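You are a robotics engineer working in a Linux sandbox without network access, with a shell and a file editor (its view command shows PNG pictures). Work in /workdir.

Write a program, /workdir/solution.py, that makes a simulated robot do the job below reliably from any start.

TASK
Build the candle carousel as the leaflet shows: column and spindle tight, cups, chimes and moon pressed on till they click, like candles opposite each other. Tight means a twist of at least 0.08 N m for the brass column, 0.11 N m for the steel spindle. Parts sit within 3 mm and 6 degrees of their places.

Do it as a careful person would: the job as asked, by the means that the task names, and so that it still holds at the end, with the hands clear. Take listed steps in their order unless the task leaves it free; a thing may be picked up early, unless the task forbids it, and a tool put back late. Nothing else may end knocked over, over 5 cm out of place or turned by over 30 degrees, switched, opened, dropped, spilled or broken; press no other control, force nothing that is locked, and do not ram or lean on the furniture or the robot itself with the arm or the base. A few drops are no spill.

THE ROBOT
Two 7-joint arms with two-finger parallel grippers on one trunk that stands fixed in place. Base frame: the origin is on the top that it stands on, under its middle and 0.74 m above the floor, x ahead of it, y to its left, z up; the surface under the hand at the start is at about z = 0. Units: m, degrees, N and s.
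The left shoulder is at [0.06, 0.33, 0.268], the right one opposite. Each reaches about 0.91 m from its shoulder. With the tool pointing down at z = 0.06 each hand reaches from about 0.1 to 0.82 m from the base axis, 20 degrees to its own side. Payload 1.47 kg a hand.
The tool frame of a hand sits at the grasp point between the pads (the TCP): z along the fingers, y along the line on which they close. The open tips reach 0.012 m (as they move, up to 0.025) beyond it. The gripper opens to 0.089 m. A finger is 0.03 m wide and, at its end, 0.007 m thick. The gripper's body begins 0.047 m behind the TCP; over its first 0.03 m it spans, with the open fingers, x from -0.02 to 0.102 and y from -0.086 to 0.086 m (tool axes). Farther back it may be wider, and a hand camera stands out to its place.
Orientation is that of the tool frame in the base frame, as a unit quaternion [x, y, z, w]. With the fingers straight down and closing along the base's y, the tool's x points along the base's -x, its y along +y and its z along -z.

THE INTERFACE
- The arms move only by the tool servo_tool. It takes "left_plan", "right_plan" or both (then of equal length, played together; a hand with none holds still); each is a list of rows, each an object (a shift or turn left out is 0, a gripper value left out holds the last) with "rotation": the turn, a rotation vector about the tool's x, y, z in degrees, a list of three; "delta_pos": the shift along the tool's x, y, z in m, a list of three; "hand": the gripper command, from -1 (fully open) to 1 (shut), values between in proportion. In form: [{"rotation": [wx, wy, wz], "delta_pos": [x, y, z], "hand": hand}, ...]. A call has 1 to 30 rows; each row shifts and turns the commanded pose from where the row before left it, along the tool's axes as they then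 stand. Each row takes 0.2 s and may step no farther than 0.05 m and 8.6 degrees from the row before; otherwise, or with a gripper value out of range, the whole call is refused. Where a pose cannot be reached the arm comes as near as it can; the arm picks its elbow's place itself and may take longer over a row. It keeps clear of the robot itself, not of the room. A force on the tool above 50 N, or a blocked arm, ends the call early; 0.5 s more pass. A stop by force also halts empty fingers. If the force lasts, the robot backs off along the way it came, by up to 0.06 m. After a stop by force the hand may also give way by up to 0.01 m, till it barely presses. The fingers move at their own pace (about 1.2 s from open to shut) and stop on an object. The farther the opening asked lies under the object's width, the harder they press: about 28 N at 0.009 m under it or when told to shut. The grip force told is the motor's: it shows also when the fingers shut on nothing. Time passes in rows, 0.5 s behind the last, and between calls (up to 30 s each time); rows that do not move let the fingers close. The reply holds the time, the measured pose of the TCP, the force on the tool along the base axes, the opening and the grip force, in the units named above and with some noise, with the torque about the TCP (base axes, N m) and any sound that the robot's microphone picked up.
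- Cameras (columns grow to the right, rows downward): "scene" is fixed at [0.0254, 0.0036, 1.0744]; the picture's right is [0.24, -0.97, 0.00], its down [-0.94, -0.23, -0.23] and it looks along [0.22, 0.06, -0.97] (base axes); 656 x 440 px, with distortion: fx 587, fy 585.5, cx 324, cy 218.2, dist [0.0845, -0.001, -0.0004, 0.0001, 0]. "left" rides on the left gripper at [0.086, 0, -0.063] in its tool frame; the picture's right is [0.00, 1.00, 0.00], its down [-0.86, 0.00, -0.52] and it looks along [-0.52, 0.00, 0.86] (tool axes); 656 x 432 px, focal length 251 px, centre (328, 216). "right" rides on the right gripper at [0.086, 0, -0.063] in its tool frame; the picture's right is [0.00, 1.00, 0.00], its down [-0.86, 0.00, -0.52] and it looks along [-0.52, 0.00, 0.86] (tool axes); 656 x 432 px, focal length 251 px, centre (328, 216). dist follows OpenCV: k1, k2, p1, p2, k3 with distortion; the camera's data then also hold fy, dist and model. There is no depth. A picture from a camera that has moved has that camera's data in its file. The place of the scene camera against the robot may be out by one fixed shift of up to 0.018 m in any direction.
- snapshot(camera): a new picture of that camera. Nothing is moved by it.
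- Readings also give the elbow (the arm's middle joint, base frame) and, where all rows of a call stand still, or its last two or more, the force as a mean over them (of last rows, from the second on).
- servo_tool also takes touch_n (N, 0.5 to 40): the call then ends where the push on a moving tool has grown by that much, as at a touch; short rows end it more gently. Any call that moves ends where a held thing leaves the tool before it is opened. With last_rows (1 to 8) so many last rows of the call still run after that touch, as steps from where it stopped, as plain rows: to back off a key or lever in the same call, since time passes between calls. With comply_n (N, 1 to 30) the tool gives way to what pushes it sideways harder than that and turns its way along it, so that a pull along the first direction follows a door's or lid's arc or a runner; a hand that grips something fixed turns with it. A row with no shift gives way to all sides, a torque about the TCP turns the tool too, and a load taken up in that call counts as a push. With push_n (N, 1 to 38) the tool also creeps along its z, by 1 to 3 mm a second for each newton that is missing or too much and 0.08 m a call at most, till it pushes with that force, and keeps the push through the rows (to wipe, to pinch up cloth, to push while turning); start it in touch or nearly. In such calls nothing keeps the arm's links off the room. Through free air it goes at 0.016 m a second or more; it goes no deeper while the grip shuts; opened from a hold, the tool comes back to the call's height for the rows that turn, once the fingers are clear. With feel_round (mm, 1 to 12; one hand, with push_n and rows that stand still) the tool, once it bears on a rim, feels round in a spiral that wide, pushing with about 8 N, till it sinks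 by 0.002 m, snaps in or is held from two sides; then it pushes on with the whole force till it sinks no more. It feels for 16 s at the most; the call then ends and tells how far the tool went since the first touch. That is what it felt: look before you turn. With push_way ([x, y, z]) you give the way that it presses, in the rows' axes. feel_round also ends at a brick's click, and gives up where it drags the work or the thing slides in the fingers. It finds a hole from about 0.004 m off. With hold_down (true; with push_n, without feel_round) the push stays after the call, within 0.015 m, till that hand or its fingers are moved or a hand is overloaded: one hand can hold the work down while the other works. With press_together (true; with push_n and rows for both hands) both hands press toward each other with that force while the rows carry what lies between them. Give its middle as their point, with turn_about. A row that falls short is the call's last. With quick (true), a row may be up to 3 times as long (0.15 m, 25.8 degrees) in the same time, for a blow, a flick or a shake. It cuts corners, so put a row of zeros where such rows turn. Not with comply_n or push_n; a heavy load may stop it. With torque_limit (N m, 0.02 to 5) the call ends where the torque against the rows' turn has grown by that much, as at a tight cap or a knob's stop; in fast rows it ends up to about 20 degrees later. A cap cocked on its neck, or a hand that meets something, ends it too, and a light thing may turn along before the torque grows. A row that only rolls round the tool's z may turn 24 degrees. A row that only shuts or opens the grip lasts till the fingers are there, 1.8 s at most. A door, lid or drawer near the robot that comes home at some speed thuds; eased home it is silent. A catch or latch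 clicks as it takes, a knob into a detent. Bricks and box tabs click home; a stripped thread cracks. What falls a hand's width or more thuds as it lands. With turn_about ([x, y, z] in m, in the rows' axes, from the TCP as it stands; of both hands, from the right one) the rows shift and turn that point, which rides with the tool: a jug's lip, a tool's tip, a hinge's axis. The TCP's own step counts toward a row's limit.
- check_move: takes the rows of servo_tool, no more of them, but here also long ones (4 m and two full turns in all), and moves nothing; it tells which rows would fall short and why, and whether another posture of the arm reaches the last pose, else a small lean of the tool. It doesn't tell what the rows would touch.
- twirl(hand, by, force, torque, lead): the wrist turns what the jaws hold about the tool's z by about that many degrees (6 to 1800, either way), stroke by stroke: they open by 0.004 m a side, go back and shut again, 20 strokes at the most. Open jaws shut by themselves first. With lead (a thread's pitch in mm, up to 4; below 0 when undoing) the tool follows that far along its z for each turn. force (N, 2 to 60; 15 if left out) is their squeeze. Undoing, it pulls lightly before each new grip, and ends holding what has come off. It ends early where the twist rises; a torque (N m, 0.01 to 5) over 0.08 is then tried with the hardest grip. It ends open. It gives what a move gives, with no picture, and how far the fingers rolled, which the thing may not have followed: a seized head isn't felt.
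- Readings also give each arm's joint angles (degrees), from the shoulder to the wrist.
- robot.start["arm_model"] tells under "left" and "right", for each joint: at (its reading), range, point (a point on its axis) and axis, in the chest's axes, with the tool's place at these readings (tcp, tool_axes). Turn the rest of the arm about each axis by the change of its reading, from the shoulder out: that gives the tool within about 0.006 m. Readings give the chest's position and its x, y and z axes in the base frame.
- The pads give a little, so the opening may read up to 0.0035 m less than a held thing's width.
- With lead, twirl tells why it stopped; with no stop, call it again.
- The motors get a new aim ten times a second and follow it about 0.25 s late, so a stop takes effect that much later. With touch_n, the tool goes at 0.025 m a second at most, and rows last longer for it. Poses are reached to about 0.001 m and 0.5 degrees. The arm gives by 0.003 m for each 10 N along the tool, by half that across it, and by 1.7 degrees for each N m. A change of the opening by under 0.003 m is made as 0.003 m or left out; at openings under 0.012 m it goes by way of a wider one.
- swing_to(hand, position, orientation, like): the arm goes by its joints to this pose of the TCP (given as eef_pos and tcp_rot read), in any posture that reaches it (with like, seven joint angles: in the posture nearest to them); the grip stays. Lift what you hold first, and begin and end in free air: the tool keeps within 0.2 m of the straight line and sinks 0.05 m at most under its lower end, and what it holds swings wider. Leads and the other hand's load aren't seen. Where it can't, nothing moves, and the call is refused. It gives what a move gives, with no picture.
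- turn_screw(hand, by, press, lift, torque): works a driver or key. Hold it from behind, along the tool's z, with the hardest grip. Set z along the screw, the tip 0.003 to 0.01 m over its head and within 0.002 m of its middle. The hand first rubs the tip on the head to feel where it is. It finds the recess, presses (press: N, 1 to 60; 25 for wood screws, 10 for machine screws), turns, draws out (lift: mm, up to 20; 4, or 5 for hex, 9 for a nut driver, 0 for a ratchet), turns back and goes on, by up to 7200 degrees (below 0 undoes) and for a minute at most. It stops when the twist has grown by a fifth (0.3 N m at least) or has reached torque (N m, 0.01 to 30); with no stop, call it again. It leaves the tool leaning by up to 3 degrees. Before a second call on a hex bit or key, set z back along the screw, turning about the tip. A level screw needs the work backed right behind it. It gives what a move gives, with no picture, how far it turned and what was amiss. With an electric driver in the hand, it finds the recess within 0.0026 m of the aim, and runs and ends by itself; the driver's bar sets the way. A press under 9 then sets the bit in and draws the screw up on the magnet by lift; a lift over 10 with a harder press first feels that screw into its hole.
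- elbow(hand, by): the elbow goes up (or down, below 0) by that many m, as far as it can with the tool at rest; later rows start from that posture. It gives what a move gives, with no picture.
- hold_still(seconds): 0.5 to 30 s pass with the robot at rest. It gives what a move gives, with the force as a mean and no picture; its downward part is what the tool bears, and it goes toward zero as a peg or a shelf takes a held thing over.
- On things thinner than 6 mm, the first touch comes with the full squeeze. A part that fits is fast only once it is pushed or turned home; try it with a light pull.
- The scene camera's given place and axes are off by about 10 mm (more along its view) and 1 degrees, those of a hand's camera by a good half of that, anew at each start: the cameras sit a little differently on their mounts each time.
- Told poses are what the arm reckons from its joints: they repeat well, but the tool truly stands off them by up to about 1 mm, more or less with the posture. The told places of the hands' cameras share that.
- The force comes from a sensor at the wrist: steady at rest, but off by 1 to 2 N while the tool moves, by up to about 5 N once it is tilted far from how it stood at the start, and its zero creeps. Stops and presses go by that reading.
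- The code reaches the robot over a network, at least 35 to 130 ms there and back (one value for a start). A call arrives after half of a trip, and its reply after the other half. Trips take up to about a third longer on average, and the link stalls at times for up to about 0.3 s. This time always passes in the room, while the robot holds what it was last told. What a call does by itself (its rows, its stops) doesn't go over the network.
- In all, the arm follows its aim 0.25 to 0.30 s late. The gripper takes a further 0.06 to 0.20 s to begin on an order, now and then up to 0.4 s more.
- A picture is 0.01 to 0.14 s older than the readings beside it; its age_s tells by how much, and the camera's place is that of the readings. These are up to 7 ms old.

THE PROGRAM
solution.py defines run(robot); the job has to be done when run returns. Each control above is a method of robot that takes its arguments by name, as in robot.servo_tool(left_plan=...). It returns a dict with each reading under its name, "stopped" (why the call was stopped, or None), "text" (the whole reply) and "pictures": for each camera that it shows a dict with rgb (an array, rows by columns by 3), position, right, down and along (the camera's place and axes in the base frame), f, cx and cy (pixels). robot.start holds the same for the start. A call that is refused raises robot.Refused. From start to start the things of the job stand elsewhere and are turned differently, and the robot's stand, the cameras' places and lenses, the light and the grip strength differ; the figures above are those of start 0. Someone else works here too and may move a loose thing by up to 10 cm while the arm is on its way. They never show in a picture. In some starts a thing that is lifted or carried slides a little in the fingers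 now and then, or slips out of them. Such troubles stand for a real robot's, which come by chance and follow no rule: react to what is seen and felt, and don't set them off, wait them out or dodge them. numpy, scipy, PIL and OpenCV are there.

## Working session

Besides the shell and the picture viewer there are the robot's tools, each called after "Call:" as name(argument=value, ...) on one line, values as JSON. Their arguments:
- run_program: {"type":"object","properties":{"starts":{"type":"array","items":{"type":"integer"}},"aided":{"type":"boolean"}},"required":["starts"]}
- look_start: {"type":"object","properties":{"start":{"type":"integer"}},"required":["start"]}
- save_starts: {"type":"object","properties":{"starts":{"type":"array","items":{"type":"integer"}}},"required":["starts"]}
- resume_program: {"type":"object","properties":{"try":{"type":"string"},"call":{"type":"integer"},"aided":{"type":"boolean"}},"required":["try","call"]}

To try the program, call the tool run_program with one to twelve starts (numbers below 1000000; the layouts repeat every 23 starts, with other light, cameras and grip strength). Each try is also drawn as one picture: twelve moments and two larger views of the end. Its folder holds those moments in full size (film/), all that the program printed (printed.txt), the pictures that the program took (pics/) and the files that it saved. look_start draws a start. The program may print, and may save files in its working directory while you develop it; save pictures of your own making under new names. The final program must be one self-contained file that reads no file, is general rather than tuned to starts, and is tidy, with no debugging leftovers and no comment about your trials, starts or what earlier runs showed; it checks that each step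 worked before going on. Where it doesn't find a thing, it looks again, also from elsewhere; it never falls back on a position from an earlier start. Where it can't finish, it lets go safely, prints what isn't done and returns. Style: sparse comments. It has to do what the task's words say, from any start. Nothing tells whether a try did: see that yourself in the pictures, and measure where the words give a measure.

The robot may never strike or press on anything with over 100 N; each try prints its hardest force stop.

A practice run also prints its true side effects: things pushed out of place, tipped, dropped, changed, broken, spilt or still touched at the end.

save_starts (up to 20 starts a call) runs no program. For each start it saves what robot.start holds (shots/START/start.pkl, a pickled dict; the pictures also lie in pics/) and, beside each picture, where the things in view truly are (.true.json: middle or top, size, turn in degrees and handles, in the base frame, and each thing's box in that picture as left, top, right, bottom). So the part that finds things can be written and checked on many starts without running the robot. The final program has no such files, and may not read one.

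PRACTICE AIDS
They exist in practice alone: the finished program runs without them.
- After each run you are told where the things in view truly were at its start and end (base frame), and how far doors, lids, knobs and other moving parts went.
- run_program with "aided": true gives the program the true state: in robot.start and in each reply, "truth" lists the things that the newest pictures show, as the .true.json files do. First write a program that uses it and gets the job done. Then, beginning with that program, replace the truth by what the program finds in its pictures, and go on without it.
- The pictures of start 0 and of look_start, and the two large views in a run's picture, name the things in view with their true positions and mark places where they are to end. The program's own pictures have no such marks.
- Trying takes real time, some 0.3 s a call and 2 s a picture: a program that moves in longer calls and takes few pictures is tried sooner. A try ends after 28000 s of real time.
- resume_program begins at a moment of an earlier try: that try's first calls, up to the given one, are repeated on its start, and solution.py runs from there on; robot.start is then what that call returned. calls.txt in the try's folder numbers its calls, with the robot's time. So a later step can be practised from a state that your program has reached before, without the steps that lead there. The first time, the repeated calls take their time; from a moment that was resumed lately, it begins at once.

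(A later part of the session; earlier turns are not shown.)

```bash
cd /workdir && cat dev/src/d_kin.py dev/src/e_fit.py dev/src/f_space.py
```

```text
# ---------------------------------------------------------------- the arms

# Balls round the links of the stretched-out arm, from its shoulder: link, x, y, z, radius.
ARM_BALLS = np.array([
    (0, 0, 0, -0.24, 0.052), (0, 0, 0, -0.2, 0.052), (0, 0, 0, -0.16, 0.052), (0, 0, 0, -0.12, 0.052),
    (1, 0, 0, -0.08, 0.052), (1, 0, 0.01, -0.04, 0.054), (1, 0, 0, 0, 0.052), (1, 0, 0.04, 0, 0.052),
    (2, 0, 0.075, 0, 0.052), (2, 0, 0.075, 0.045, 0.048), (2, 0, 0.06, 0.085, 0.048), (2, 0, 0.02, 0.1, 0.05),
    (2, 0, 0, 0.125, 0.05), (2, 0, 0, 0.16, 0.05), (3, 0, 0, 0.2, 0.05), (3, 0.025, -0.005, 0.245, 0.052),
    (3, 0.0525, 0, 0.293, 0.05), (3, 0.0525, -0.04, 0.293, 0.05), (4, 0.0525, -0.075, 0.293, 0.05),
    (4, 0.025, -0.07, 0.33, 0.047), (4, 0, -0.045, 0.36, 0.047), (4, -0.025, -0.005, 0.38, 0.048),
    (4, -0.025, 0, 0.42, 0.047), (4, -0.025, 0, 0.46, 0.047), (5, -0.025, 0, 0.5, 0.046),
    (5, -0.025, -0.025, 0.53, 0.044), (5, -0.025, -0.06, 0.56, 0.038), (5, -0.025, -0.07, 0.6, 0.038),
    (5, -0.025, -0.06, 0.6355, 0.044), (5, -0.025, -0.02, 0.6355, 0.044), (6, -0.025, 0.025, 0.6355, 0.044),
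    (6, -0.063, 0.01, 0.64, 0.044), (6, -0.101, 0, 0.635, 0.044), (6, -0.101, 0, 0.665, 0.044),
    (6, -0.101, 0, 0.695, 0.044), (6, -0.101, 0, 0.725, 0.044)])
BALL_LINK = ARM_BALLS[:, 0].astype(int)
BALL_RADIUS = ARM_BALLS[:, 4]


class Arm:
    """Kinematics of one arm; joint angles in degrees, batched along the first axis."""

    def __init__(self, model, chest):
        back, points, axes = chest, [], []
        for point, axis, at in zip(np.array(model["point"]), unit(model["axis"]), model["at"]):
            points.append(apply(back, point))
            axes.append(back[:3, :3] @ axis)
            back = back @ shift(*point) @ turn(axis, -at) @ shift(*-point)
        self.tool = back @ frame(Rotation.from_matrix(np.array(model["tool_axes"]).T).as_matrix(), model["tcp"])
        self.points, self.axes = np.array(points), np.array(axes)
        self.spin = np.array([cross_matrix(w) for w in axes])
        self.spin2 = self.spin @ self.spin
        self.low, self.high = np.array(model["range"]).T
        self.shoulder = self.points[0]
        self.side = np.sign(self.axes[0, 2])
        self.centres = self.shoulder + ARM_BALLS[:, 1:4] * (1, self.side, 1)

    def links(self, q):
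        a = np.radians(q)[:, :, None, None]
        joint = np.zeros((len(q), 7, 4, 4))
        joint[..., :3, :3] = np.eye(3) + np.sin(a) * self.spin + (1 - np.cos(a)) * self.spin2
        joint[..., :3, 3] = self.points - (joint[..., :3, :3] @ self.points[:, :, None])[..., 0]
        joint[..., 3, 3] = 1
        out = np.empty((len(q), 8, 4, 4))
        out[:, 0] = np.eye(4)
        for i in range(7):
            out[:, i + 1] = out[:, i] @ joint[:, i]
        return out

    def pose(self, q):
        return self.links(np.atleast_2d(q))[:, 7] @ self.tool

    def balls(self, q):
        L = self.links(np.atleast_2d(q))[:, BALL_LINK]
        return (L[..., :3, :3] @ self.centres[:, :, None])[..., 0] + L[..., :3, 3]

    def solve(self, targets, q, rounds=30):
        """Joint angles near q that reach the targets, and which of them do."""
        q = np.array(q, float)
        for i in range(rounds + 1):
            L = self.links(q)
            T = L[:, 7] @ self.tool
            rot = Rotation.from_matrix(targets[..., :3, :3] @ T[:, :3, :3].transpose(0, 2, 1)).as_rotvec()
            miss = np.c_[targets[..., :3, 3] - T[:, :3, 3], 0.25 * rot]
            if i == rounds or norm(miss).max(initial=0) < 2e-5:
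                return q, norm(miss) < 3e-4
            w = (L[:, :7, :3, :3] @ self.axes[:, :, None])[..., 0]
            p = (L[:, :7, :3, :3] @ self.points[:, :, None])[..., 0] + L[:, :7, :3, 3]
            J = np.concatenate([np.cross(w, T[:, None, :3, 3] - p), 0.25 * w], 2)
            damping = (1e-5 + 0.02 * norm(miss))[:, None, None] * np.eye(6)
            step = np.degrees(J @ np.linalg.solve(J.transpose(0, 2, 1) @ J + damping, miss[..., None]))[..., 0]
            q += step / np.maximum(1, np.abs(step).max(1, keepdims=True) / 25)

    def room(self, q):
        return np.minimum(q - self.low, self.high - q).min(-1)

    def awkwardness(self, q):
        tight = np.maximum(0, 25 - np.minimum(q - self.low, self.high - q))
        straight_wrist = np.maximum(0, 25 - np.abs(q[..., 5]))
        elbow = self.balls(q)[:, 16, 2]
        twisted = (q[..., 2] / 150) ** 2 + (q[..., 4] / 170) ** 2 + 0.5 * (q[..., 5] < 0)
        return ((tight ** 2).sum(-1) + straight_wrist ** 2) / 300 + 8 * np.maximum(0, 0.52 - elbow) + twisted

    def postures(self, target, near=None):
        """Different joint sets that reach the target, within the joints' ranges."""
        wrist = apply(target, (0, 0, -0.2)) - self.shoulder
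        bearing = np.degrees(np.arctan2(wrist[1], wrist[0]))
        side = self.side
        seeds = np.array([(side * (bearing - swivel), -10, side * swivel, 125, roll, 60 if abs(roll) < 100 else -30, 0)
                          for swivel in (-60, -30, 0, 30, 60) for roll in (-150, -70, 0, 70, 150)], float)
        rot = Rotation.from_matrix(self.pose(seeds)[:, :3, :3].transpose(0, 2, 1) @ target[:3, :3]).as_quat()
        seeds[:, 6] = side * np.degrees(2 * np.arctan2(rot[:, 2], rot[:, 3]))
        if near is not None:
            seeds = np.vstack([near, seeds])
        q, reached = self.solve(target, seeds)
        q = (q + 178) % 360 - 178
        q[:, 3] = (q[:, 3] + 90) % 360 - 90
        return q[reached & (self.room(q) > 4)]

    def follow(self, q, poses):
        """The postures passed on straight lines through the poses from each of q; NaN where that fails."""
        path, here = [q], poses[0]
        for pose in poses[1:]:
            for T in steps(here, pose, 0.04, 20):
                q, reached = self.solve(T, q, 8)
                path.append(np.where((reached & (self.room(q) > 4))[:, None], q, np.nan))
            here = pose
        return np.stack(path, 1)


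# ---------------------------------------------------------------- pictures and edge fitting

def adjoint(T):
    R = T[:3, :3]
    return np.block([[R, cross_matrix(T[:3, 3]) @ R], [np.zeros((3, 3)), R]])


def spread(mm, degrees):
    return np.r_[np.broadcast_to(mm, 3) * MM, np.radians(np.broadcast_to(degrees, 3))]


def doubt(mm, degrees, pivot=np.eye(4)):
    """How firmly a pose is known, from its spread along and about the axes of a pivot that is fixed to it."""
    scaled = adjoint(inv(pivot)) / spread(mm, degrees)[:, None]
    return scaled.T @ scaled


class Pose:
    def __init__(self, T=np.eye(4)):
        self.T = T


class Body(Pose):
    def __init__(self, shape, T=np.eye(4)):
        super().__init__(T)
        self.shape = shape

    def middle(self):
        return apply(self.T, self.shape.middle)

    def skin(self, most=9999):
        return apply(self.T, self.shape.skin[::1 + len(self.shape.skin) // most])


def hidden(eye, points, others):
    """Which of the points the others hide from the eye."""
    rays, reach, hid = unit(points - eye), norm(points - eye), np.zeros(len(points), bool)
    for other in others:
        to_middle = other.middle() - eye
        near = ~hid & (norm(to_middle - (rays @ to_middle)[:, None] * rays) < other.shape.radius)
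        near &= reach > norm(to_middle) - other.shape.radius
        if near.any():
            back = inv(other.T)
            hid[near] = other.shape.crossing(apply(back, eye), apply(back, points[near])) < 0.995
    return hid


class View:
    """One picture; mount corrects the told place of the camera on its hand, error that of the hand."""

    def __init__(self, picture, mount):
        self.rgb = cv2.GaussianBlur(picture["rgb"].astype(np.float32), (0, 0), 0.6)
        axes = np.c_[picture["right"], picture["down"], picture["along"]]
        self.told = frame(Rotation.from_matrix(axes).as_matrix(), picture["position"])
        self.f, self.centre = picture["f"], np.array([picture["cx"], picture["cy"]]) - 0.5
        self.size = np.array(self.rgb.shape[1::-1])
        self.mount, self.error = mount, Pose()
        self.gripper, self.fingers, self.screens, self.masks = None, [], [], {}

    def camera(self, riding=False):
        return self.told @ self.mount.T if riding else self.told @ self.mount.T @ self.error.T

    def eye(self):
        return self.camera()[:3, 3]

    def pixels(self, local):
        return local[..., :2] / np.maximum(local[..., 2:], 1e-3) * self.f + self.centre

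    def project(self, points):
        return self.pixels(apply(inv(self.camera()), points))

    def within(self, uv, margin=3):
        return ((uv > margin) & (uv < self.size - 1 - margin)).all(-1)

    def ground(self, uv, z):
        """Where the pixels' rays meet the level z."""
        C = self.camera()
        rays = np.c_[(np.atleast_2d(uv) - self.centre) / self.f, np.ones(np.size(uv) // 2)] @ C[:3, :3].T
        return C[:3, 3] + rays * (z - C[2, 3]) / np.minimum(rays[:, 2:], -1e-3)

    def sample(self, uv, image=None):
        uv = uv.astype(np.float32)
        return cv2.remap(self.rgb if image is None else image, uv[..., 0], uv[..., 1], cv2.INTER_LINEAR,
                         borderMode=cv2.BORDER_REPLICATE)

    def covered(self, others):
        """Pixels in which the robot or the others hide the table."""
        key = tuple(others)
        if key not in self.masks:
            uv = np.stack(np.meshgrid(*(np.arange(4, n, 8) for n in self.size)), -1)
            hid = hidden(self.eye(), self.ground(uv.reshape(-1, 2), 0.002), [self.gripper, *self.screens, *others])
            self.masks[key] = cv2.dilate(hid.reshape(uv.shape[:2]).astype(np.uint8), np.ones((3, 3), np.uint8))
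        return cv2.resize(self.masks[key] * np.uint8(255), tuple(self.size)) > 200

    def contour(self, body, others=(), most=260):
        T = inv(self.camera()) @ body.T
        if T[2, 3] + body.shape.radius < 0.02:
            return np.zeros(0, int), np.zeros(0)
        index, trust = body.shape.contour(inv(T)[:3, 3], most)
        local = apply(T, body.shape.at[index])
        seen = self.within(self.pixels(local)) & (local[:, 2] > 0.02)
        index, trust = index[seen], trust[seen]
        others = [o for o in (*self.fingers, *self.screens, *others) if o is not body]
        seen = ~hidden(self.eye(), apply(body.T, body.shape.at[index]), others)
        return index[seen], trust[seen]

    def lines(self, body, index):
        """The samples in the camera's frame, their pixels and the outward normals there."""
        T = inv(self.camera(body in self.fingers)) @ body.T
        local = apply(T, body.shape.at[index])
        uv = self.pixels(local)
        run = unit(self.pixels(local + 1e-4 * body.shape.tangent[index] @ T[:3, :3].T) - uv)
        out = self.pixels(local + 1e-4 * body.shape.out[index] @ T[:3, :3].T) - uv
        normal = run[:, ::-1] * (1, -1)
        return local, uv, normal * np.where((normal * out).sum(1, keepdims=True) < 0, -1, 1)

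    def edges(self, uv, normal, reach, tone):
        """Offset and strength (0 to 1) of the likeliest edge across each sample."""
        steps = np.arange(-np.ceil(reach) - 1.5, np.ceil(reach) + 1.6, 0.5)
        line = uv[:, None] + steps[:, None] * normal[:, None]
        side = normal[:, None, ::-1] * (1, -1)
        colour = (self.sample(line) + self.sample(line + side) + self.sample(line - side)) / 3
        change = colour[:, 2:] - colour[:, :-2]
        slope, level = norm(change), colour[:, 1:-1] + 25
        relative = change / level
        contrast = np.sqrt(relative.mean(2) ** 2 + 9 * relative.var(2))
        contrast[change.sum(2) * tone[:, None] > 0] = 0
        before, here, after = slope[:, :-2], slope[:, 1:-1], slope[:, 2:]
        offset = steps[2:-2] + 0.25 * np.clip((before - after) / np.minimum(before - 2 * here + after, -1e-6), -1, 1)
        strength = contrast[:, 1:-1] ** 2 / (contrast[:, 1:-1] ** 2 + 0.05 ** 2) * ((here >= before) & (here > after))
        merit = strength * (1 + 0.15 * np.log(contrast[:, 1:-1] + 1e-3)) * np.exp(-0.7 * (offset / reach) ** 2)
        best = np.arange(len(uv)), merit.argmax(1)
        return offset[best], strength[best]


def fit(sights, doubts, others=(), reaches=(6, 4, 3, 2, 1.5, 1.5), most=260):
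    """Moves the poses that are in doubt until the bodies' edges lie on those in the views; sights are (view, body)."""
    free, first = list(doubts), [pose.T for pose in doubts]
    bodies = list(dict.fromkeys([*others, *(b for v, b in sights if b not in v.fingers)]))
    for reach in reaches:
        matches = []
        for view, body in sights:
            index, trust = view.contour(body, bodies, most)
            if len(index) > 5:
                _, uv, normal = view.lines(body, index)
                offset, strength = view.edges(uv, normal, reach, body.shape.tones(index, trust))
                weight = strength * trust * min(1, 60 / len(index))
                matches.append((view, body, index, uv + offset[:, None] * normal, normal, weight))
        for _ in range(2):
            H = block_diag(*doubts.values())
            g = H @ np.concatenate([untwist(inv(pose.T) @ T) for pose, T in zip(free, first)])
            for view, body, index, found, normal, weight in matches:
                riding = body in view.fingers
                T = inv(view.camera(riding)) @ body.T
                local = apply(T, body.shape.at[index])
                miss = ((found - view.pixels(local)) * normal).sum(1)
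                a = view.f / local[:, 2:] * np.c_[normal, -(normal * local[:, :2]).sum(1) / local[:, 2]]
                J, links = np.c_[a, np.cross(local, a)], np.zeros((6, len(g)))
                for pose, link in ((body, adjoint(T)), (view.mount, -np.eye(6)), (view.error, -np.eye(6) * (not riding))):
                    if pose in free:
                        links[:, 6 * free.index(pose):6 * free.index(pose) + 6] = link
                w = weight / (0.35 * reach) ** 2 / (1 + (miss / (0.45 * reach)) ** 2)
                H += links.T @ (J.T * w) @ J @ links
                g += links.T @ (J.T * w) @ miss
            for pose, step in zip(free, np.linalg.solve(H, g).reshape(-1, 6)):
                pose.T = pose.T @ twist(step)


def agreement(view, body, others=(), tolerance=0.8):
    """How much of the body's outline lies on edges in the view (0 to 1), and how long it is in samples."""
    index, trust = view.contour(body, others)
    index, trust = index[trust > 0.5], trust[trust > 0.5]
    if len(index) < 6:
        return 0.0, 0
    _, uv, normal = view.lines(body, index)
    offset, strength = view.edges(uv, normal, 2 * tolerance, body.shape.tones(index, trust))
    rare = np.exp(8 * (normal @ normal.T - 1)).sum(1) ** -0.7
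    return float(np.average(strength * np.exp(-0.5 * (offset / tolerance) ** 2), weights=rare)), len(index)


def rating(views, body, others=(), tolerance=0.8):
    """How well the body's outline lies on edges in the views (0 to 1), and how many full views that rests on."""
    found = np.array([agreement(view, body, others, tolerance) for view in views]).reshape(-1, 2)
    reach = np.array([norm(view.eye() - body.middle()) for view in views])
    weight = np.minimum(1, found[:, 1] / 50) * np.minimum(1, 0.3 / reach) ** 2
    return found[:, 0] @ weight / (weight.sum() + 1e-9), weight.sum()


# ---------------------------------------------------------------- keeping clear

GRIPPER_MARGIN = np.array([0.6, 0.6, 1, 1, 2, 2, 2, 2, 2, 2, 5, 5, 6, 6, 6]) * MM
TOOL_BALLS = np.array([(0, 0, -0.11, 0.056), (0, 0.055, -0.06, 0.035), (0, -0.055, -0.06, 0.035), (0, 0, -0.01, 0.05),
                       (0.092, 0, -0.088, 0.026)])
FAR, ROOMY = 0.05, 0.014

Way = collections.namedtuple("Way", "cost high postures")


class Space:
    """What one hand has to keep clear of, with the other arm as it is or in a posture to come.

    The methods give the room to spare, up to FAR.
    """

    def __init__(self, hand, skip=(), extra=(), other_q=None, other_opening=None):
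        cell, other = hand.cell, hand.other
        self.hand, self.arm = hand, hand.arm
        other_q = other.q if other_q is None else other_q
        gripper = Body(gripper_shape(round((other_opening or other.opening) / MM)), other.arm.pose(other_q)[0])
        fixtures = [*cell.fixtures, *extra]
        self.points = np.vstack([b.skin() for b in (*cell.parts, *fixtures, gripper) if b not in skip and b is not hand.held])
        self.tree = cKDTree(self.points[np.unique(np.floor(self.points / 0.008) @ (1, 1e3, 1e6), return_index=True)[1]])
        self.balls = np.vstack([other.arm.balls(other_q)[0], self.arm.shoulder - np.outer(np.arange(7) * 0.04, EZ)])
        self.radii, self.unreachable = np.r_[BALL_RADIUS, [0.05] * 7], []
        self.planes = np.vstack([b.shape.planes @ inv(b.T) for b in fixtures])
        starts = np.cumsum([0] + [len(b.shape.planes) for b in fixtures])
        self.first = np.concatenate([b.shape.first + start for b, start in zip(fixtures, starts)])

    def over_fixtures(self, points):
        return np.maximum.reduceat(points @ self.planes[:, :3].T + self.planes[:, 3], self.first, -1).min(-1)

    def around(self, shape, T, margin):
        back = inv(T)
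        local = apply(back, self.points)
        local = local[((local > shape.corners.min(0) - FAR / 2) & (local < shape.corners.max(0) + FAR / 2)).all(1)]
        corner_margin = np.repeat(np.broadcast_to(margin, len(shape.pieces)), [len(p) for p in shape.pieces])
        return min((shape.depth(local) - margin).min(initial=FAR / 2),
                   (shape.depth(apply(back, self.balls)).min(1) - self.radii).min() - 0.012,
                   (self.over_fixtures(apply(T, shape.corners)) - corner_margin).min())

    def tool(self, T, opening, load=None):
        """load is a body in the tool's frame."""
        spare = self.around(gripper_shape(round(opening / MM)), T, GRIPPER_MARGIN)
        return spare if load is None or spare < 0 else min(spare, self.around(load.shape, T @ load.T, 0.5 * MM))

    def sweep(self, poses, opening, load=None, enough=0.0):
        spare = self.tool(poses[0], opening, load)
        for A, B in zip(poses, poses[1:]):
            for T in steps(A, B, 0.008, 5):
                if spare < enough:
                    return spare
                spare = min(spare, self.tool(T, opening, load))
        return spare

    def links(self, q):
        balls = self.arm.balls(q)
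        moving, radius = balls[:, BALL_LINK > 1], BALL_RADIUS[BALL_LINK > 1]
        gaps = [np.minimum(self.tree.query(moving, distance_upper_bound=0.12)[0], self.over_fixtures(moving)) - radius - 0.01,
                (norm(moving[:, :, None] - self.balls[:-7]) - BALL_RADIUS).min(2) - radius - 0.015]
        T = self.arm.pose(q)
        tool = TOOL_BALLS[:, :3] @ T[:, :3, :3].transpose(0, 2, 1) + T[:, None, :3, 3]
        for far_end, radii, last_link in ((tool, TOOL_BALLS[:, 3], 4), (balls[:, 26:], BALL_RADIUS[26:], 2)):
            near_end = BALL_LINK <= last_link
            gaps.append((norm(far_end[:, :, None] - balls[:, None, near_end]) - BALL_RADIUS[near_end]).min(2) - radii)
        return np.hstack(gaps).min(1).clip(max=FAR)

    def at_least(self, poses, opening, load):
        """A quick lower bound on the tool's room in many poses."""
        pieces = gripper_shape(round(opening / MM)).pieces + ([load.skin()] if load else [])
        centres = np.array([(piece.min(0) + piece.max(0)) / 2 for piece in pieces])
        radii = np.array([norm(piece - centre).max() for piece, centre in zip(pieces, centres)])
        balls = centres @ poses[:, :3, :3].transpose(0, 2, 1) + poses[:, None, :3, 3]
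        gaps = np.minimum(self.tree.query(balls, distance_upper_bound=0.14)[0], self.over_fixtures(balls))
        gaps = np.minimum(gaps, (norm(balls[:, :, None] - self.balls) - self.radii).min(2))
        return (gaps - radii).min(1) - 0.012

    def swing(self, a, b, opening, load):
        """Whether the joints can go straight from a to b; near either end it may be as tight as that end is."""
        coarse = self.arm.pose(np.linspace(a, b, 9))
        length = norm(np.diff(coarse[:, :3, 3], axis=0)).sum() + 0.002 * np.abs(b - a).max()
        path = np.linspace(a, b, int(length / 0.014) + 2)
        links, poses = self.links(path), self.arm.pose(path)
        if (links < np.minimum(0.004, min(links[0], links[-1]) - 0.002)).any():
            return False
        gone, bound = np.linspace(0, length, len(path)), self.at_least(poses, opening, load)
        ends = [ROOMY if bound[i] > ROOMY else self.tool(poses[i], opening, load) for i in (0, -1)]
        needed = np.minimum(ROOMY, np.minimum(ends[0] + 0.1 * gone, ends[1] + 0.1 * gone[::-1]) - 0.002)
        return all(self.tool(poses[i], opening, load) >= needed[i] for i in np.argsort(bound) if bound[i] < needed[i])

    def route(self, goals, opening, load):
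        """Postures that lead to one of the goals: trees grow from both ends until they meet."""
        rng, arm = self.hand.cell.rng, self.arm

        def free(a, b):
            return self.swing(a, b, opening, load)

        def sprout(q, first):
            T = arm.pose(q)[0]
            by = (0.07 * EZ, -0.08 * T[:3, 2], 0.16 * EZ)[first] if first < 3 else rng.normal((0, 0, 0.03), 0.06)
            new, reached = arm.solve(moved(T, by), q[None])
            if not reached[0] or first > 2 and rng.random() < 0.5:
                home = (0, -40, 0, 125, 0, 80, q[6]) - q
                new = q[None] + rng.random() * (0.6 * home + rng.normal(size=7) * (35, 20, 25, 25, 40, 30, 70))
            if arm.room(new[0]) > 5 and self.links(new)[0] > 0.006 and self.tool(arm.pose(new)[0], opening, load) > ROOMY:
                return new[0] if free(q, new[0]) else None
            return None

        def shortened(route):
            ahead = next(i for i in range(len(route) - 1, 0, -1) if i == 1 or free(route[0], route[i]))
            return [route[ahead]] + (shortened(route[ahead:]) if ahead < len(route) - 1 else [])

        for goal in goals:
            if free(self.hand.q, goal):
                return [goal]
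        trees = [[self.hand.q]], [[goal] for goal in goals]
        for number in range(500):
            mine, theirs = trees[number % 2], trees[1 - number % 2]
            branch = mine[0 if number < 6 else rng.integers(len(mine))]
            if (new := sprout(branch[-1], number // 2)) is not None:
                mine.append([*branch, new])
                for other in sorted(theirs, key=lambda other: norm(other[-1] - new))[:3]:
                    if free(new, other[-1]):
                        route = [*branch, new, *other[::-1]]
                        return shortened(route[::-1] if number % 2 else route)
        return None

    def way(self, poses, opening, load=None, above=0.0, margin=0.003):
        """How the tool can come down on the first pose from a safe height and follow the others, if it can."""
        if any(np.abs(T - poses[0])[:3].max(0) @ (1, 1, 1, 10) < 0.4 for T in self.unreachable):
            return None
        bottom = apply(poses[0], gripper_shape(round(opening / MM)).corners)[:, 2].min()
        if load:
            bottom = min(bottom, apply(poses[0] @ load.T, load.shape.corners)[:, 2].min())
        high = moved(poses[0], max(0, max(above, self.hand.cell.level()) + 0.008 - bottom) * EZ)
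        if self.sweep([poses[0], high], opening, load, margin) < margin:
            return None
        paths = self.arm.follow(self.arm.postures(high, self.hand.q), [high, *poses])
        paths = paths[~np.isnan(paths).any((1, 2))]
        spare = self.links(paths.reshape(-1, 7)).reshape(paths.shape[:2]).min(1)
        paths, spare = paths[spare > 0.004], spare[spare > 0.004]
        if not len(paths):
            self.unreachable.append(poses[0])
            return None
        cost = self.arm.awkwardness(paths.reshape(-1, 7)).reshape(paths.shape[:2]).max(1)
        cost += np.abs(paths[:, 0] - self.hand.q).max(1) / 200 + np.maximum(0, 0.03 - spare) / 0.02
        return Way(cost.min(), high, paths[np.argsort(cost), 0])
```

```bash
cd /workdir && cat dev/src/g_hand.py dev/src/h_find.py
```

```text
# ---------------------------------------------------------------- the hands

CAMERA_TURN = Rotation.from_euler("zy", [90, -31.15], degrees=True).as_matrix()
CAMERA_PLACE = {"left": (0.0862, 0, -0.0639), "right": (0.0862, 0, -0.0617)}
WIDE = 0.0887


class Trouble(Exception):
    """A step that didn't work."""


class Hand:
    """T is the tool as the joints tell it, aim as it is commanded; sag leads from T to where it truly hangs."""

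    def __init__(self, cell, name, model):
        self.cell, self.name, self.side = cell, name, 1 if name == "left" else -1
        self.arm = Arm(model, shift(*cell.robot.start["chest position"]))
        self.camera, self.mount = frame(CAMERA_TURN, CAMERA_PLACE[name]), Pose()
        self.held = self.grip = self.grasp = self.aim = None
        self.sag, self.ceiling, self.backing = np.eye(4), 0.0, 0.0

    @property
    def other(self):
        return self.cell.hands[OTHER[self.name]]

    @property
    def tool(self):
        return self.T @ self.sag

    def read(self, reply):
        def reading(what):
            return np.array(reply[f"{self.name}_{what}"])

        self.q, self.opening = reading("joint angles"), float(reading("opening"))
        self.T = frame(Rotation.from_quat(reading("tcp_rot")).as_matrix(), reading("eef_pos"))
        self.moment = reading("moment")
        self.force = np.array(reply.get(f"{self.name}_mean force", reading("contact_force")))
        if self.aim is None or apart(self.aim, self.T)[0] > 0.005 + 0.0004 * norm(self.force):
            self.aim = self.T
        if self.held:
            self.held.T = self.tool @ self.grip

    def gripper(self):
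        return Body(gripper_shape(round(self.opening / MM)), self.tool)

    def load(self):
        return self.held and Body(self.held.shape, self.grip)

    def row_to(self, T):
        """One row, as finely as the arm takes it."""
        step = untwist(inv(self.aim) @ T)
        by, about = step[:3].round(4), np.degrees(step[3:]).round(1)
        self.aim = self.aim @ twist(np.r_[by, np.radians(about)])
        return {"delta_pos": by.tolist(), "rotation": about.tolist()}

    def servo(self, poses, rest=0, **options):
        """Commands the poses one after the other; tells whether a limit among the options ended that."""
        poses = poses + [None] * rest
        for i in range(0, len(poses), 30):
            start = self.aim
            rows = [{} if T is None else self.row_to(T) for T in poses[i:i + 30]]
            end = self.aim
            stopped = self.cell.call("servo_tool", **{f"{self.name}_plan": rows}, **options)["stopped"]
            if stopped and "row's line" in stopped:
                run, gone = end[:3, 3] - start[:3, 3], self.T[:3, 3] - start[:3, 3]
                self.aim = between(start, end, gone @ run / (run @ run + 1e-12))
            elif stopped:
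                self.aim = self.T
            if stopped and "asked" not in stopped:
                raise Trouble(f"the {self.name} hand was stopped: {stopped}")
            if stopped:
                return True
        return False

    def line(self, target, step=0.04, **options):
        return self.servo(steps(self.aim, target @ inv(self.sag), step, 8), **options)

    def move(self, by, **options):
        return self.line(moved(self.aim @ self.sag, by), **options)

    def roll(self, degrees, lead=0.0, **options):
        turns = np.linspace(0, degrees, int(abs(degrees) / 23.8) + 2)[1:]
        return self.servo([self.aim @ turn(EZ, a) @ shift(0, 0, lead * a / 360) for a in turns], **options)

    def free_roll(self, way):
        """How far the tool can roll in one of the two ways."""
        rising = way * self.arm.axes[6] @ self.arm.tool[:3, 2] > 0
        room = (self.arm.high[6] - self.q[6] if rising else self.q[6] - self.arm.low[6]) - 25
        space = Space(self, skip=[p for p in self.cell.parts if norm(p.T[:2, 3] - self.T[:2, 3]) < 0.01])
        blocked = [a - 15 for a in np.arange(15, room + 15, 15) if space.tool(self.T @ turn(EZ, way * a), self.opening) < 0]
        return way * max(0, min([room, *blocked]))

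    def jaws(self, opening):
        if abs(opening - self.opening) > 0.002 or not opening:
            command = float(np.clip(1 - 2 * opening / WIDE, -1, 1))
            self.cell.call("servo_tool", **{f"{self.name}_plan": [{"hand": command}]})

    def close_on(self, part, grasp):
        self.jaws(0)
        if not -0.003 < self.opening - grasp.width < 0.002:
            width = self.opening
            self.jaws(max(grasp.wide, width + 0.008))
            raise Trouble(f"the fingers closed to {width / MM:.0f} mm, not on the {part.kind}")
        grip = inv(self.tool) @ part.T
        self.grip = shift(y=-apply(grip, grasp.centre)[1]) @ grip
        self.held, self.grasp, part.shape = part, grasp, shape_of(part.kind)

    def let_go(self):
        part, self.held = self.held, None
        self.jaws(self.grasp.loose)
        return part

    def shove(self, goal, most, zero):
        """Presses down in small steps, giving way sideways, until it clicks, is past the goal or has that force."""
        for _ in range(24):
            force, miss = self.force - zero, goal[:3, 3] - self.tool[:3, 3]
            if self.cell.clicked or force[2] > most or miss[2] > (0.005 if most > 20 else -0.0004):
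                break
            aside = 0.14 * MM * force + 0.5 * (miss - miss.clip(-0.5 * MM, 0.5 * MM))
            self.move((*aside[:2], -0.0018 if most > 20 else -0.0012), rest=2)
        self.line(moved(self.tool, 0.0003 * EZ), step=0.005, rest=2)

    def swing(self, q):
        self.aim, self.sag = self.arm.pose(q)[0], np.eye(4)
        try:
            reply = self.cell.call("swing_to", hand=self.name, position=self.aim[:3, 3].tolist(), like=q.tolist(),
                                   orientation=Rotation.from_matrix(self.aim[:3, :3]).as_quat().tolist())
        except self.cell.robot.Refused:
            self.aim = self.T
            return False
        if reply["stopped"]:
            self.aim = self.T
            raise Trouble(f"the {self.name} hand was stopped: {reply['stopped']}")
        return True

    def glide(self, goal):
        """Joint-wise straight to the goal, in as many swings as keep the tool near its chords."""
        path = self.arm.pose(np.linspace(self.q, goal, 13))[:, :3, 3]
        bulge = norm(np.cross(path - path[0], unit(path[-1] - path[0] + 1e-6))).max()
        sag = min(path[0, 2], path[-1, 2]) - path[:, 2].min()
        if bulge < 0.16 and sag < 0.035 and self.swing(goal):
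            return True
        middle = (self.q + goal) / 2
        return np.abs(goal - self.q).max() > 12 and self.glide(middle) and self.glide(goal)

    def withdraw(self):
        """Backs out of where the fingers are and rises to the height from which the hand came down."""
        backing, self.backing = self.backing, 0.0
        if backing:
            self.move(-backing * self.T[:3, 2], step=0.015)
        if self.ceiling > self.T[2, 3] + 0.003:
            self.move((self.ceiling - self.T[2, 3]) * EZ, step=0.025 if self.held else 0.035)
        self.ceiling = 0.0

    def travel(self, way):
        """Goes to the top of the way, above all loose things; tells whether it got there."""
        self.withdraw()
        space = Space(self, extra=[slab((-300, 900), (-900, 900), (0, self.cell.level() / MM - 12))])
        goals = list(way.postures)
        for _ in range(3):
            route = space.route(goals[:3], self.opening, self.load())
            if route and all(self.glide(q) for q in route):
                self.ceiling = way.high[2, 3]
                return True
            goals = goals[3:]
            if not route and not goals:
                break
            goals = goals or list(way.postures)
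        return False

    def follow(self, way):
        if not (way and self.travel(way)):
            raise Trouble(f"the {self.name} hand found no free way")

    def park(self, busy=None):
        """Goes aside; farther if the other hand is to be busy at a point on this side."""
        self.withdraw()
        spots = [(0.3, 0.32, 0.3), (0.2, 0.68, 0.3), (0.52, 0.36, 0.42), (0.2, 0.36, 0.6)]
        if busy is not None and busy[1] * self.side > 0.1:
            spots = [spots[2], spots[3]] if busy[0] < 0.3 else [spots[1], spots[3]]
        places = [moved(pointing(-yaw * self.side, 60 * (z > 0.5)), (x, y * self.side, z))
                  for x, y, z in spots for yaw in (30, -30, 90)]
        if any(apart(T, self.T)[0] < 0.01 for T in places):
            return
        space = Space(self)
        ways = filter(None, (space.way([T], self.opening, self.load()) for T in places))
        if not any(self.travel(way) for way in itertools.islice(ways, 4)):
            raise Trouble(f"the {self.name} hand found no way aside")

    def facing(self, point, distance, attitude):
        """The tool's pose in which the camera sees the point clear of the fingers."""
        camera = attitude @ self.camera
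        return moved(attitude, point - distance * camera[:3, :3] @ unit((0, -0.24, 1)) - camera[:3, 3])

    def snap(self):
        view = View(self.cell.call("snapshot", camera=self.name)["pictures"][self.name], self.mount)
        self.sag = inv(self.T) @ view.told @ inv(self.camera)
        place = shift(0, self.opening / 2, tip_of(self.opening))
        view.fingers = [Body(shape_of("finger"), self.tool @ turn(EZ, a) @ place) for a in (0, 180)]
        view.gripper = Body(gripper_shape(round(self.opening / MM), camera=False), self.tool)
        view.screens = [self.other.gripper()]
        view.screens += [Body(Balls(h.arm.balls(h.q)[0], BALL_RADIUS)) for h in (self, self.other)]
        if self.held:
            self.held.T = self.tool @ self.grip
        return view

    def calibrate(self, view):
        """Finds where the camera sits on the hand from the dark outline of the fingers."""
        lines = []
        for finger in view.fingers:
            index, trust = view.contour(finger, most=140)
            lines.append(view.lines(finger, index[(trust == 1) & (finger.shape.at[index, 2] > -0.025)]))
        local, _, normal = map(np.vstack, zip(*lines))
        guesses = np.array(list(itertools.product(np.arange(-0.022, 0.023, 0.002), repeat=3)))
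        uv, light = view.pixels(local - guesses[:, None]), np.log(view.rgb.mean(2) + 8)
        contrast = np.clip(view.sample(uv + 4 * normal, light) - view.sample(uv - 4 * normal, light), 0, 0.7)
        self.mount.T = self.mount.T @ shift(*guesses[contrast.mean(1).argmax()])
        fit([(view, finger) for finger in view.fingers], {self.mount: doubt(6, 0.7)}, reaches=(6, 4, 3, 2, 1.5))


# ---------------------------------------------------------------- finding things

# Weights on log red, green and blue by which each material stands out from wood.
TINTS = {"brass": (-2.8, 5.6, -2.8), "copper": (3.3, -4.3, 1), "purple": (2, -4, 2), "black": (-2, -1, 2),
         "pale": (-5.5, -2.2, 5.5), "dull": (0, 0, -3.5), "pine": (-4, 6, 0), "paper": (-2.5, 0.5, 2.5)}


class Search:
    """Looks for things of one material in several views."""

    def __init__(self, views, material, screens=()):
        self.views, self.rng, self.images = views, np.random.default_rng(0), []
        weights = np.float32([TINTS[material], TINTS["pale"], (1, 1, 1)])
        for view in views:
            image = cv2.transform(np.log(cv2.GaussianBlur(view.rgb, (0, 0), 0.5) + 8), weights)
            image[view.covered(screens)] = np.nan
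            self.images.append(image)

    def near(self, point, most=5):
        """The same search in the closest views that show the point."""
        ball = point + 0.015 * SIGHTS[None, ::20]
        shown = [i for i in range(len(self.views)) if np.isfinite(self.tint(i, ball)).mean() > 0.4]
        shown = sorted(shown, key=lambda i: norm(self.views[i].eye() - point))[:most]
        search = copy.copy(self)
        search.views, search.images = [self.views[i] for i in shown], [self.images[i] for i in shown]
        return search

    def sample(self, i, local):
        uv = self.views[i].pixels(local).astype(np.float32)
        return cv2.remap(self.images[i], uv[..., 0], uv[..., 1], cv2.INTER_LINEAR, borderValue=(np.nan,) * 3)

    def tint(self, i, points):
        return self.sample(i, apply(inv(self.views[i].camera()), points))[..., 0]

    def score(self, shape, poses, width):
        """How well the shape's outline parts the material from its surroundings in each of the poses."""
        points, normals, lengths = shape.silhouettes
        pairs = np.concatenate([points - width * normals, points + width * normals], 1).astype(np.float32)
        total = np.zeros(len(poses))
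        for i, view in enumerate(self.views):
            T = (inv(view.camera()) @ poses).astype(np.float32)
            middle = T[:, :3, :3] @ shape.middle + T[:, :3, 3]
            sight = ((-middle[:, None] @ T[:, :3, :3])[:, 0] @ SIGHTS.T).argmax(1)
            seen = self.sample(i, pairs[sight] @ T[:, :3, :3].transpose(0, 2, 1) + T[:, None, :3, 3])
            step = np.subtract(*np.split(seen, 2, 1))
            contrast = np.clip(step[..., 0], -0.3, 1)
            if shape.radius < 0.06:
                # Metal also shows glints and dark reflections.
                other = np.minimum(1, np.maximum(step[..., 1], np.abs(step[..., 2])))
                contrast += np.maximum(0, np.where(contrast > -0.3, 0.7 * other - contrast, 0))
            total += np.nan_to_num(contrast - 0.3).mean(1) * lengths[sight] * np.minimum(1, 0.3 / norm(middle))
        return total

    def climb(self, shape, poses, sigma, width, lines, rounds=7):
        """The best of the poses that are unlike each other, each improved by random steps of sigma that shrink."""
        poses, kept = poses[np.argsort(-self.score(shape, poses, width))[:40 * lines]], []
        size = min(shape.radius, 0.06)
        marks = np.c_[poses[:, :3, :3] @ shape.middle + poses[:, :3, 3], size * poses[:, :3, 2],
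                      size * poses[:, :3, 0] * shape.turned]
        for i in range(len(poses)):
            if len(kept) < lines and (not kept or norm(marks[kept] - marks[i]).min() > 0.4 * size):
                kept.append(i)
        poses = poses[kept]
        for scale in np.geomspace(1, 0.25, rounds):
            step = self.rng.normal(size=(len(poses), 36, 6)) * sigma * scale * self.rng.random((len(poses), 36, 1))
            step[:, 0] = 0
            tries = jogged(np.repeat(poses, 36, 0), shape.middle, step.reshape(-1, 6))
            scores = self.score(shape, tries, width * scale ** 0.7).reshape(-1, 36)
            poses, best = tries[36 * np.arange(len(poses)) + scores.argmax(1)], scores.max(1)
        return poses[np.argsort(-best)], np.sort(best)[::-1]

    def standing(self, shape, xs, ys, yaws=(0,)):
        """Likely poses of a large thing that stands on the table."""
        grid = np.array(list(itertools.product(np.arange(*xs, 0.014), np.arange(*ys, 0.014), yaws)))
        poses = np.tile(np.eye(4), (len(grid), 1, 1))
        poses[:, :3, :3], poses[:, :2, 3] = Rotation.from_euler("z", grid[:, 2:], degrees=True).as_matrix(), grid[:, :2]
        return self.climb(shape, poses, spread((10, 10, 0), (0, 0, 3)), 0.012, lines=6)[0]

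    def seeds(self, floor, xs, ys):
        """Places in the area where the views agree that the material shows, the clearest first."""
        grid = np.stack(np.meshgrid(np.arange(*xs, 0.005), np.arange(*ys, 0.005), [0.0]), -1)[:, :, 0]
        grid[..., 2] = floor(grid)
        heights = np.array([0.005, 0.014, 0.03, 0.055])
        points = np.vstack([grid + height * EZ for height in heights]).astype(np.float32)
        total, count = np.zeros(points.shape[:2]), np.zeros(points.shape[:2])
        for view, image in zip(self.views, self.images):
            tint = image[..., 0]
            if np.isnan(tint[::8, ::8]).all():
                continue
            usual = np.nanmedian(tint[::8, ::8])
            small = np.clip(np.nan_to_num(tint[2::4, 2::4] - usual) * 30 + 128, 0, 255).astype(np.uint8)
            usual = usual + (cv2.resize(cv2.medianBlur(small, 25).astype(np.float32), tint.shape[::-1]) - 128) / 30
            local = apply(inv(view.camera()), points)
            uv = view.pixels(local).astype(np.float32)
            shown = cv2.remap(np.clip(tint - usual, 0.1, 0.8), uv[..., 0], uv[..., 1], cv2.INTER_LINEAR, borderValue=np.nan)
            weight = ~np.isnan(shown) * np.minimum(1, 0.35 / norm(local)) ** 2
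            total += np.nan_to_num(np.log(10 * shown)) * weight
            count += weight
        levels = np.array([cv2.GaussianBlur(level ** 3, (0, 0), 1.0) for level in np.split(total / (count + 0.7), 4)])
        clear = levels.max(0)
        peaks = (clear == cv2.dilate(clear, np.ones((7, 7), np.uint8))) & (clear > 0.25)
        return (grid[peaks] + heights[levels.argmax(0)[peaks], None] * EZ)[np.argsort(-clear[peaks])]

    def lying(self, kind, seed, floor):
        """Likely shapes and poses of a part at the seed: upright, in a hole, in its other rests, and leaning."""
        whole, level, found = shape_of(kind), KINDS[kind][2], []
        downs, share = whole.rests
        ways = [(whole, True, 0, 1), (whole, False, 0, 2), (whole, False, 0.4, 1)]
        if level and floor(seed) > 0.016:
            ways.append((shape_of(kind, level), True, 0, 1))
        for shape, upright, scatter, keep in ways:
            n = (600 if shape.turned else 200) // (1 + upright)
            down = unit(downs[self.rng.choice(len(downs), n, p=share) * (not upright)] + scatter * self.rng.normal(size=(n, 3)))
            tilts = Rotation.from_rotvec(unit(np.cross(down, -EZ) + (1e-9, 0, 0)) * np.radians(angle(down, -EZ))[:, None])
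            poses = np.tile(np.eye(4), (n, 1, 1))
            poses[:, :3, :3] = (Rotation.from_euler("z", self.rng.uniform(0, 7, (n, 1))) * tilts).as_matrix()
            inner = (shape.middle + shape.skin[self.rng.integers(len(shape.skin), size=n)]) / 2
            poses[:, :3, 3] = seed + 0.004 * self.rng.normal(size=(n, 3)) - (poses[:, :3, :3] @ inner[:, :, None])[..., 0]
            poses[:, 2, 3] -= hovering(shape, poses, floor)
            sigma = spread((6, 6, 5), 20) if scatter else spread((6, 6, 0), (0, 0, 20) if upright else (6, 6, 20))
            poses, scores = self.climb(shape, poses, sigma, 0.004, 3 * keep)
            found += [(score, shape, T) for score, T in zip(scores[:keep], poses)]
        return [(shape, T) for score, shape, T in found if score > max(0, 0.65 * max(f[0] for f in found))]

    def spun(self, shape, T):
        """Likely poses that come of T by a good turn about one of the shape's own axes."""
        axes = T[:3, :3].T[self.rng.integers(3 if shape.turned else 2, size=400)]
        step = np.c_[0.003 * self.rng.normal(size=(400, 3)), axes * self.rng.uniform(0.5, 5.8, (400, 1))]
        poses = jogged(np.tile(T, (400, 1, 1)), shape.skin.mean(0), step)
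        return self.climb(shape, poses, spread(4, 20), 0.003, 8)[0][:3]

    def parted(self, body, others):
        """The share of the body's outline along which the material ends."""
        shares = []
        for i, view in enumerate(self.views):
            index, trust = view.contour(body, others, 140)
            if (trust == 1).sum() > 5:
                local, _, normal = view.lines(body, index[trust == 1])
                across = np.c_[normal, np.zeros(len(normal))] * 0.002
                inside, outside = self.sample(i, np.stack([local - across, local + across]))[..., 0]
                shares += list(np.clip((inside - outside) / 0.4, 0, 1)[np.isfinite(inside - outside)])
        return np.sum(shares) / (len(shares) + 10)


def jogged(poses, pivot, steps):
    """Each pose shifted, and turned about its point pivot, along the base's axes."""
    out = poses.copy()
    out[:, :3, :3] = Rotation.from_rotvec(steps[:, 3:]).as_matrix() @ poses[:, :3, :3]
    out[:, :3, 3] += steps[:, :3] + (poses[:, :3, :3] - out[:, :3, :3]) @ pivot
    return out


def hovering(shape, poses, floor):
    """How high the shape is above what lies under it."""
    corners = shape.skin[::1 + len(shape.skin) // 80] @ poses[:, :3, :3].transpose(0, 2, 1) + poses[:, None, :3, 3]
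    return (corners[..., 2] - floor(corners)).min(1)
```

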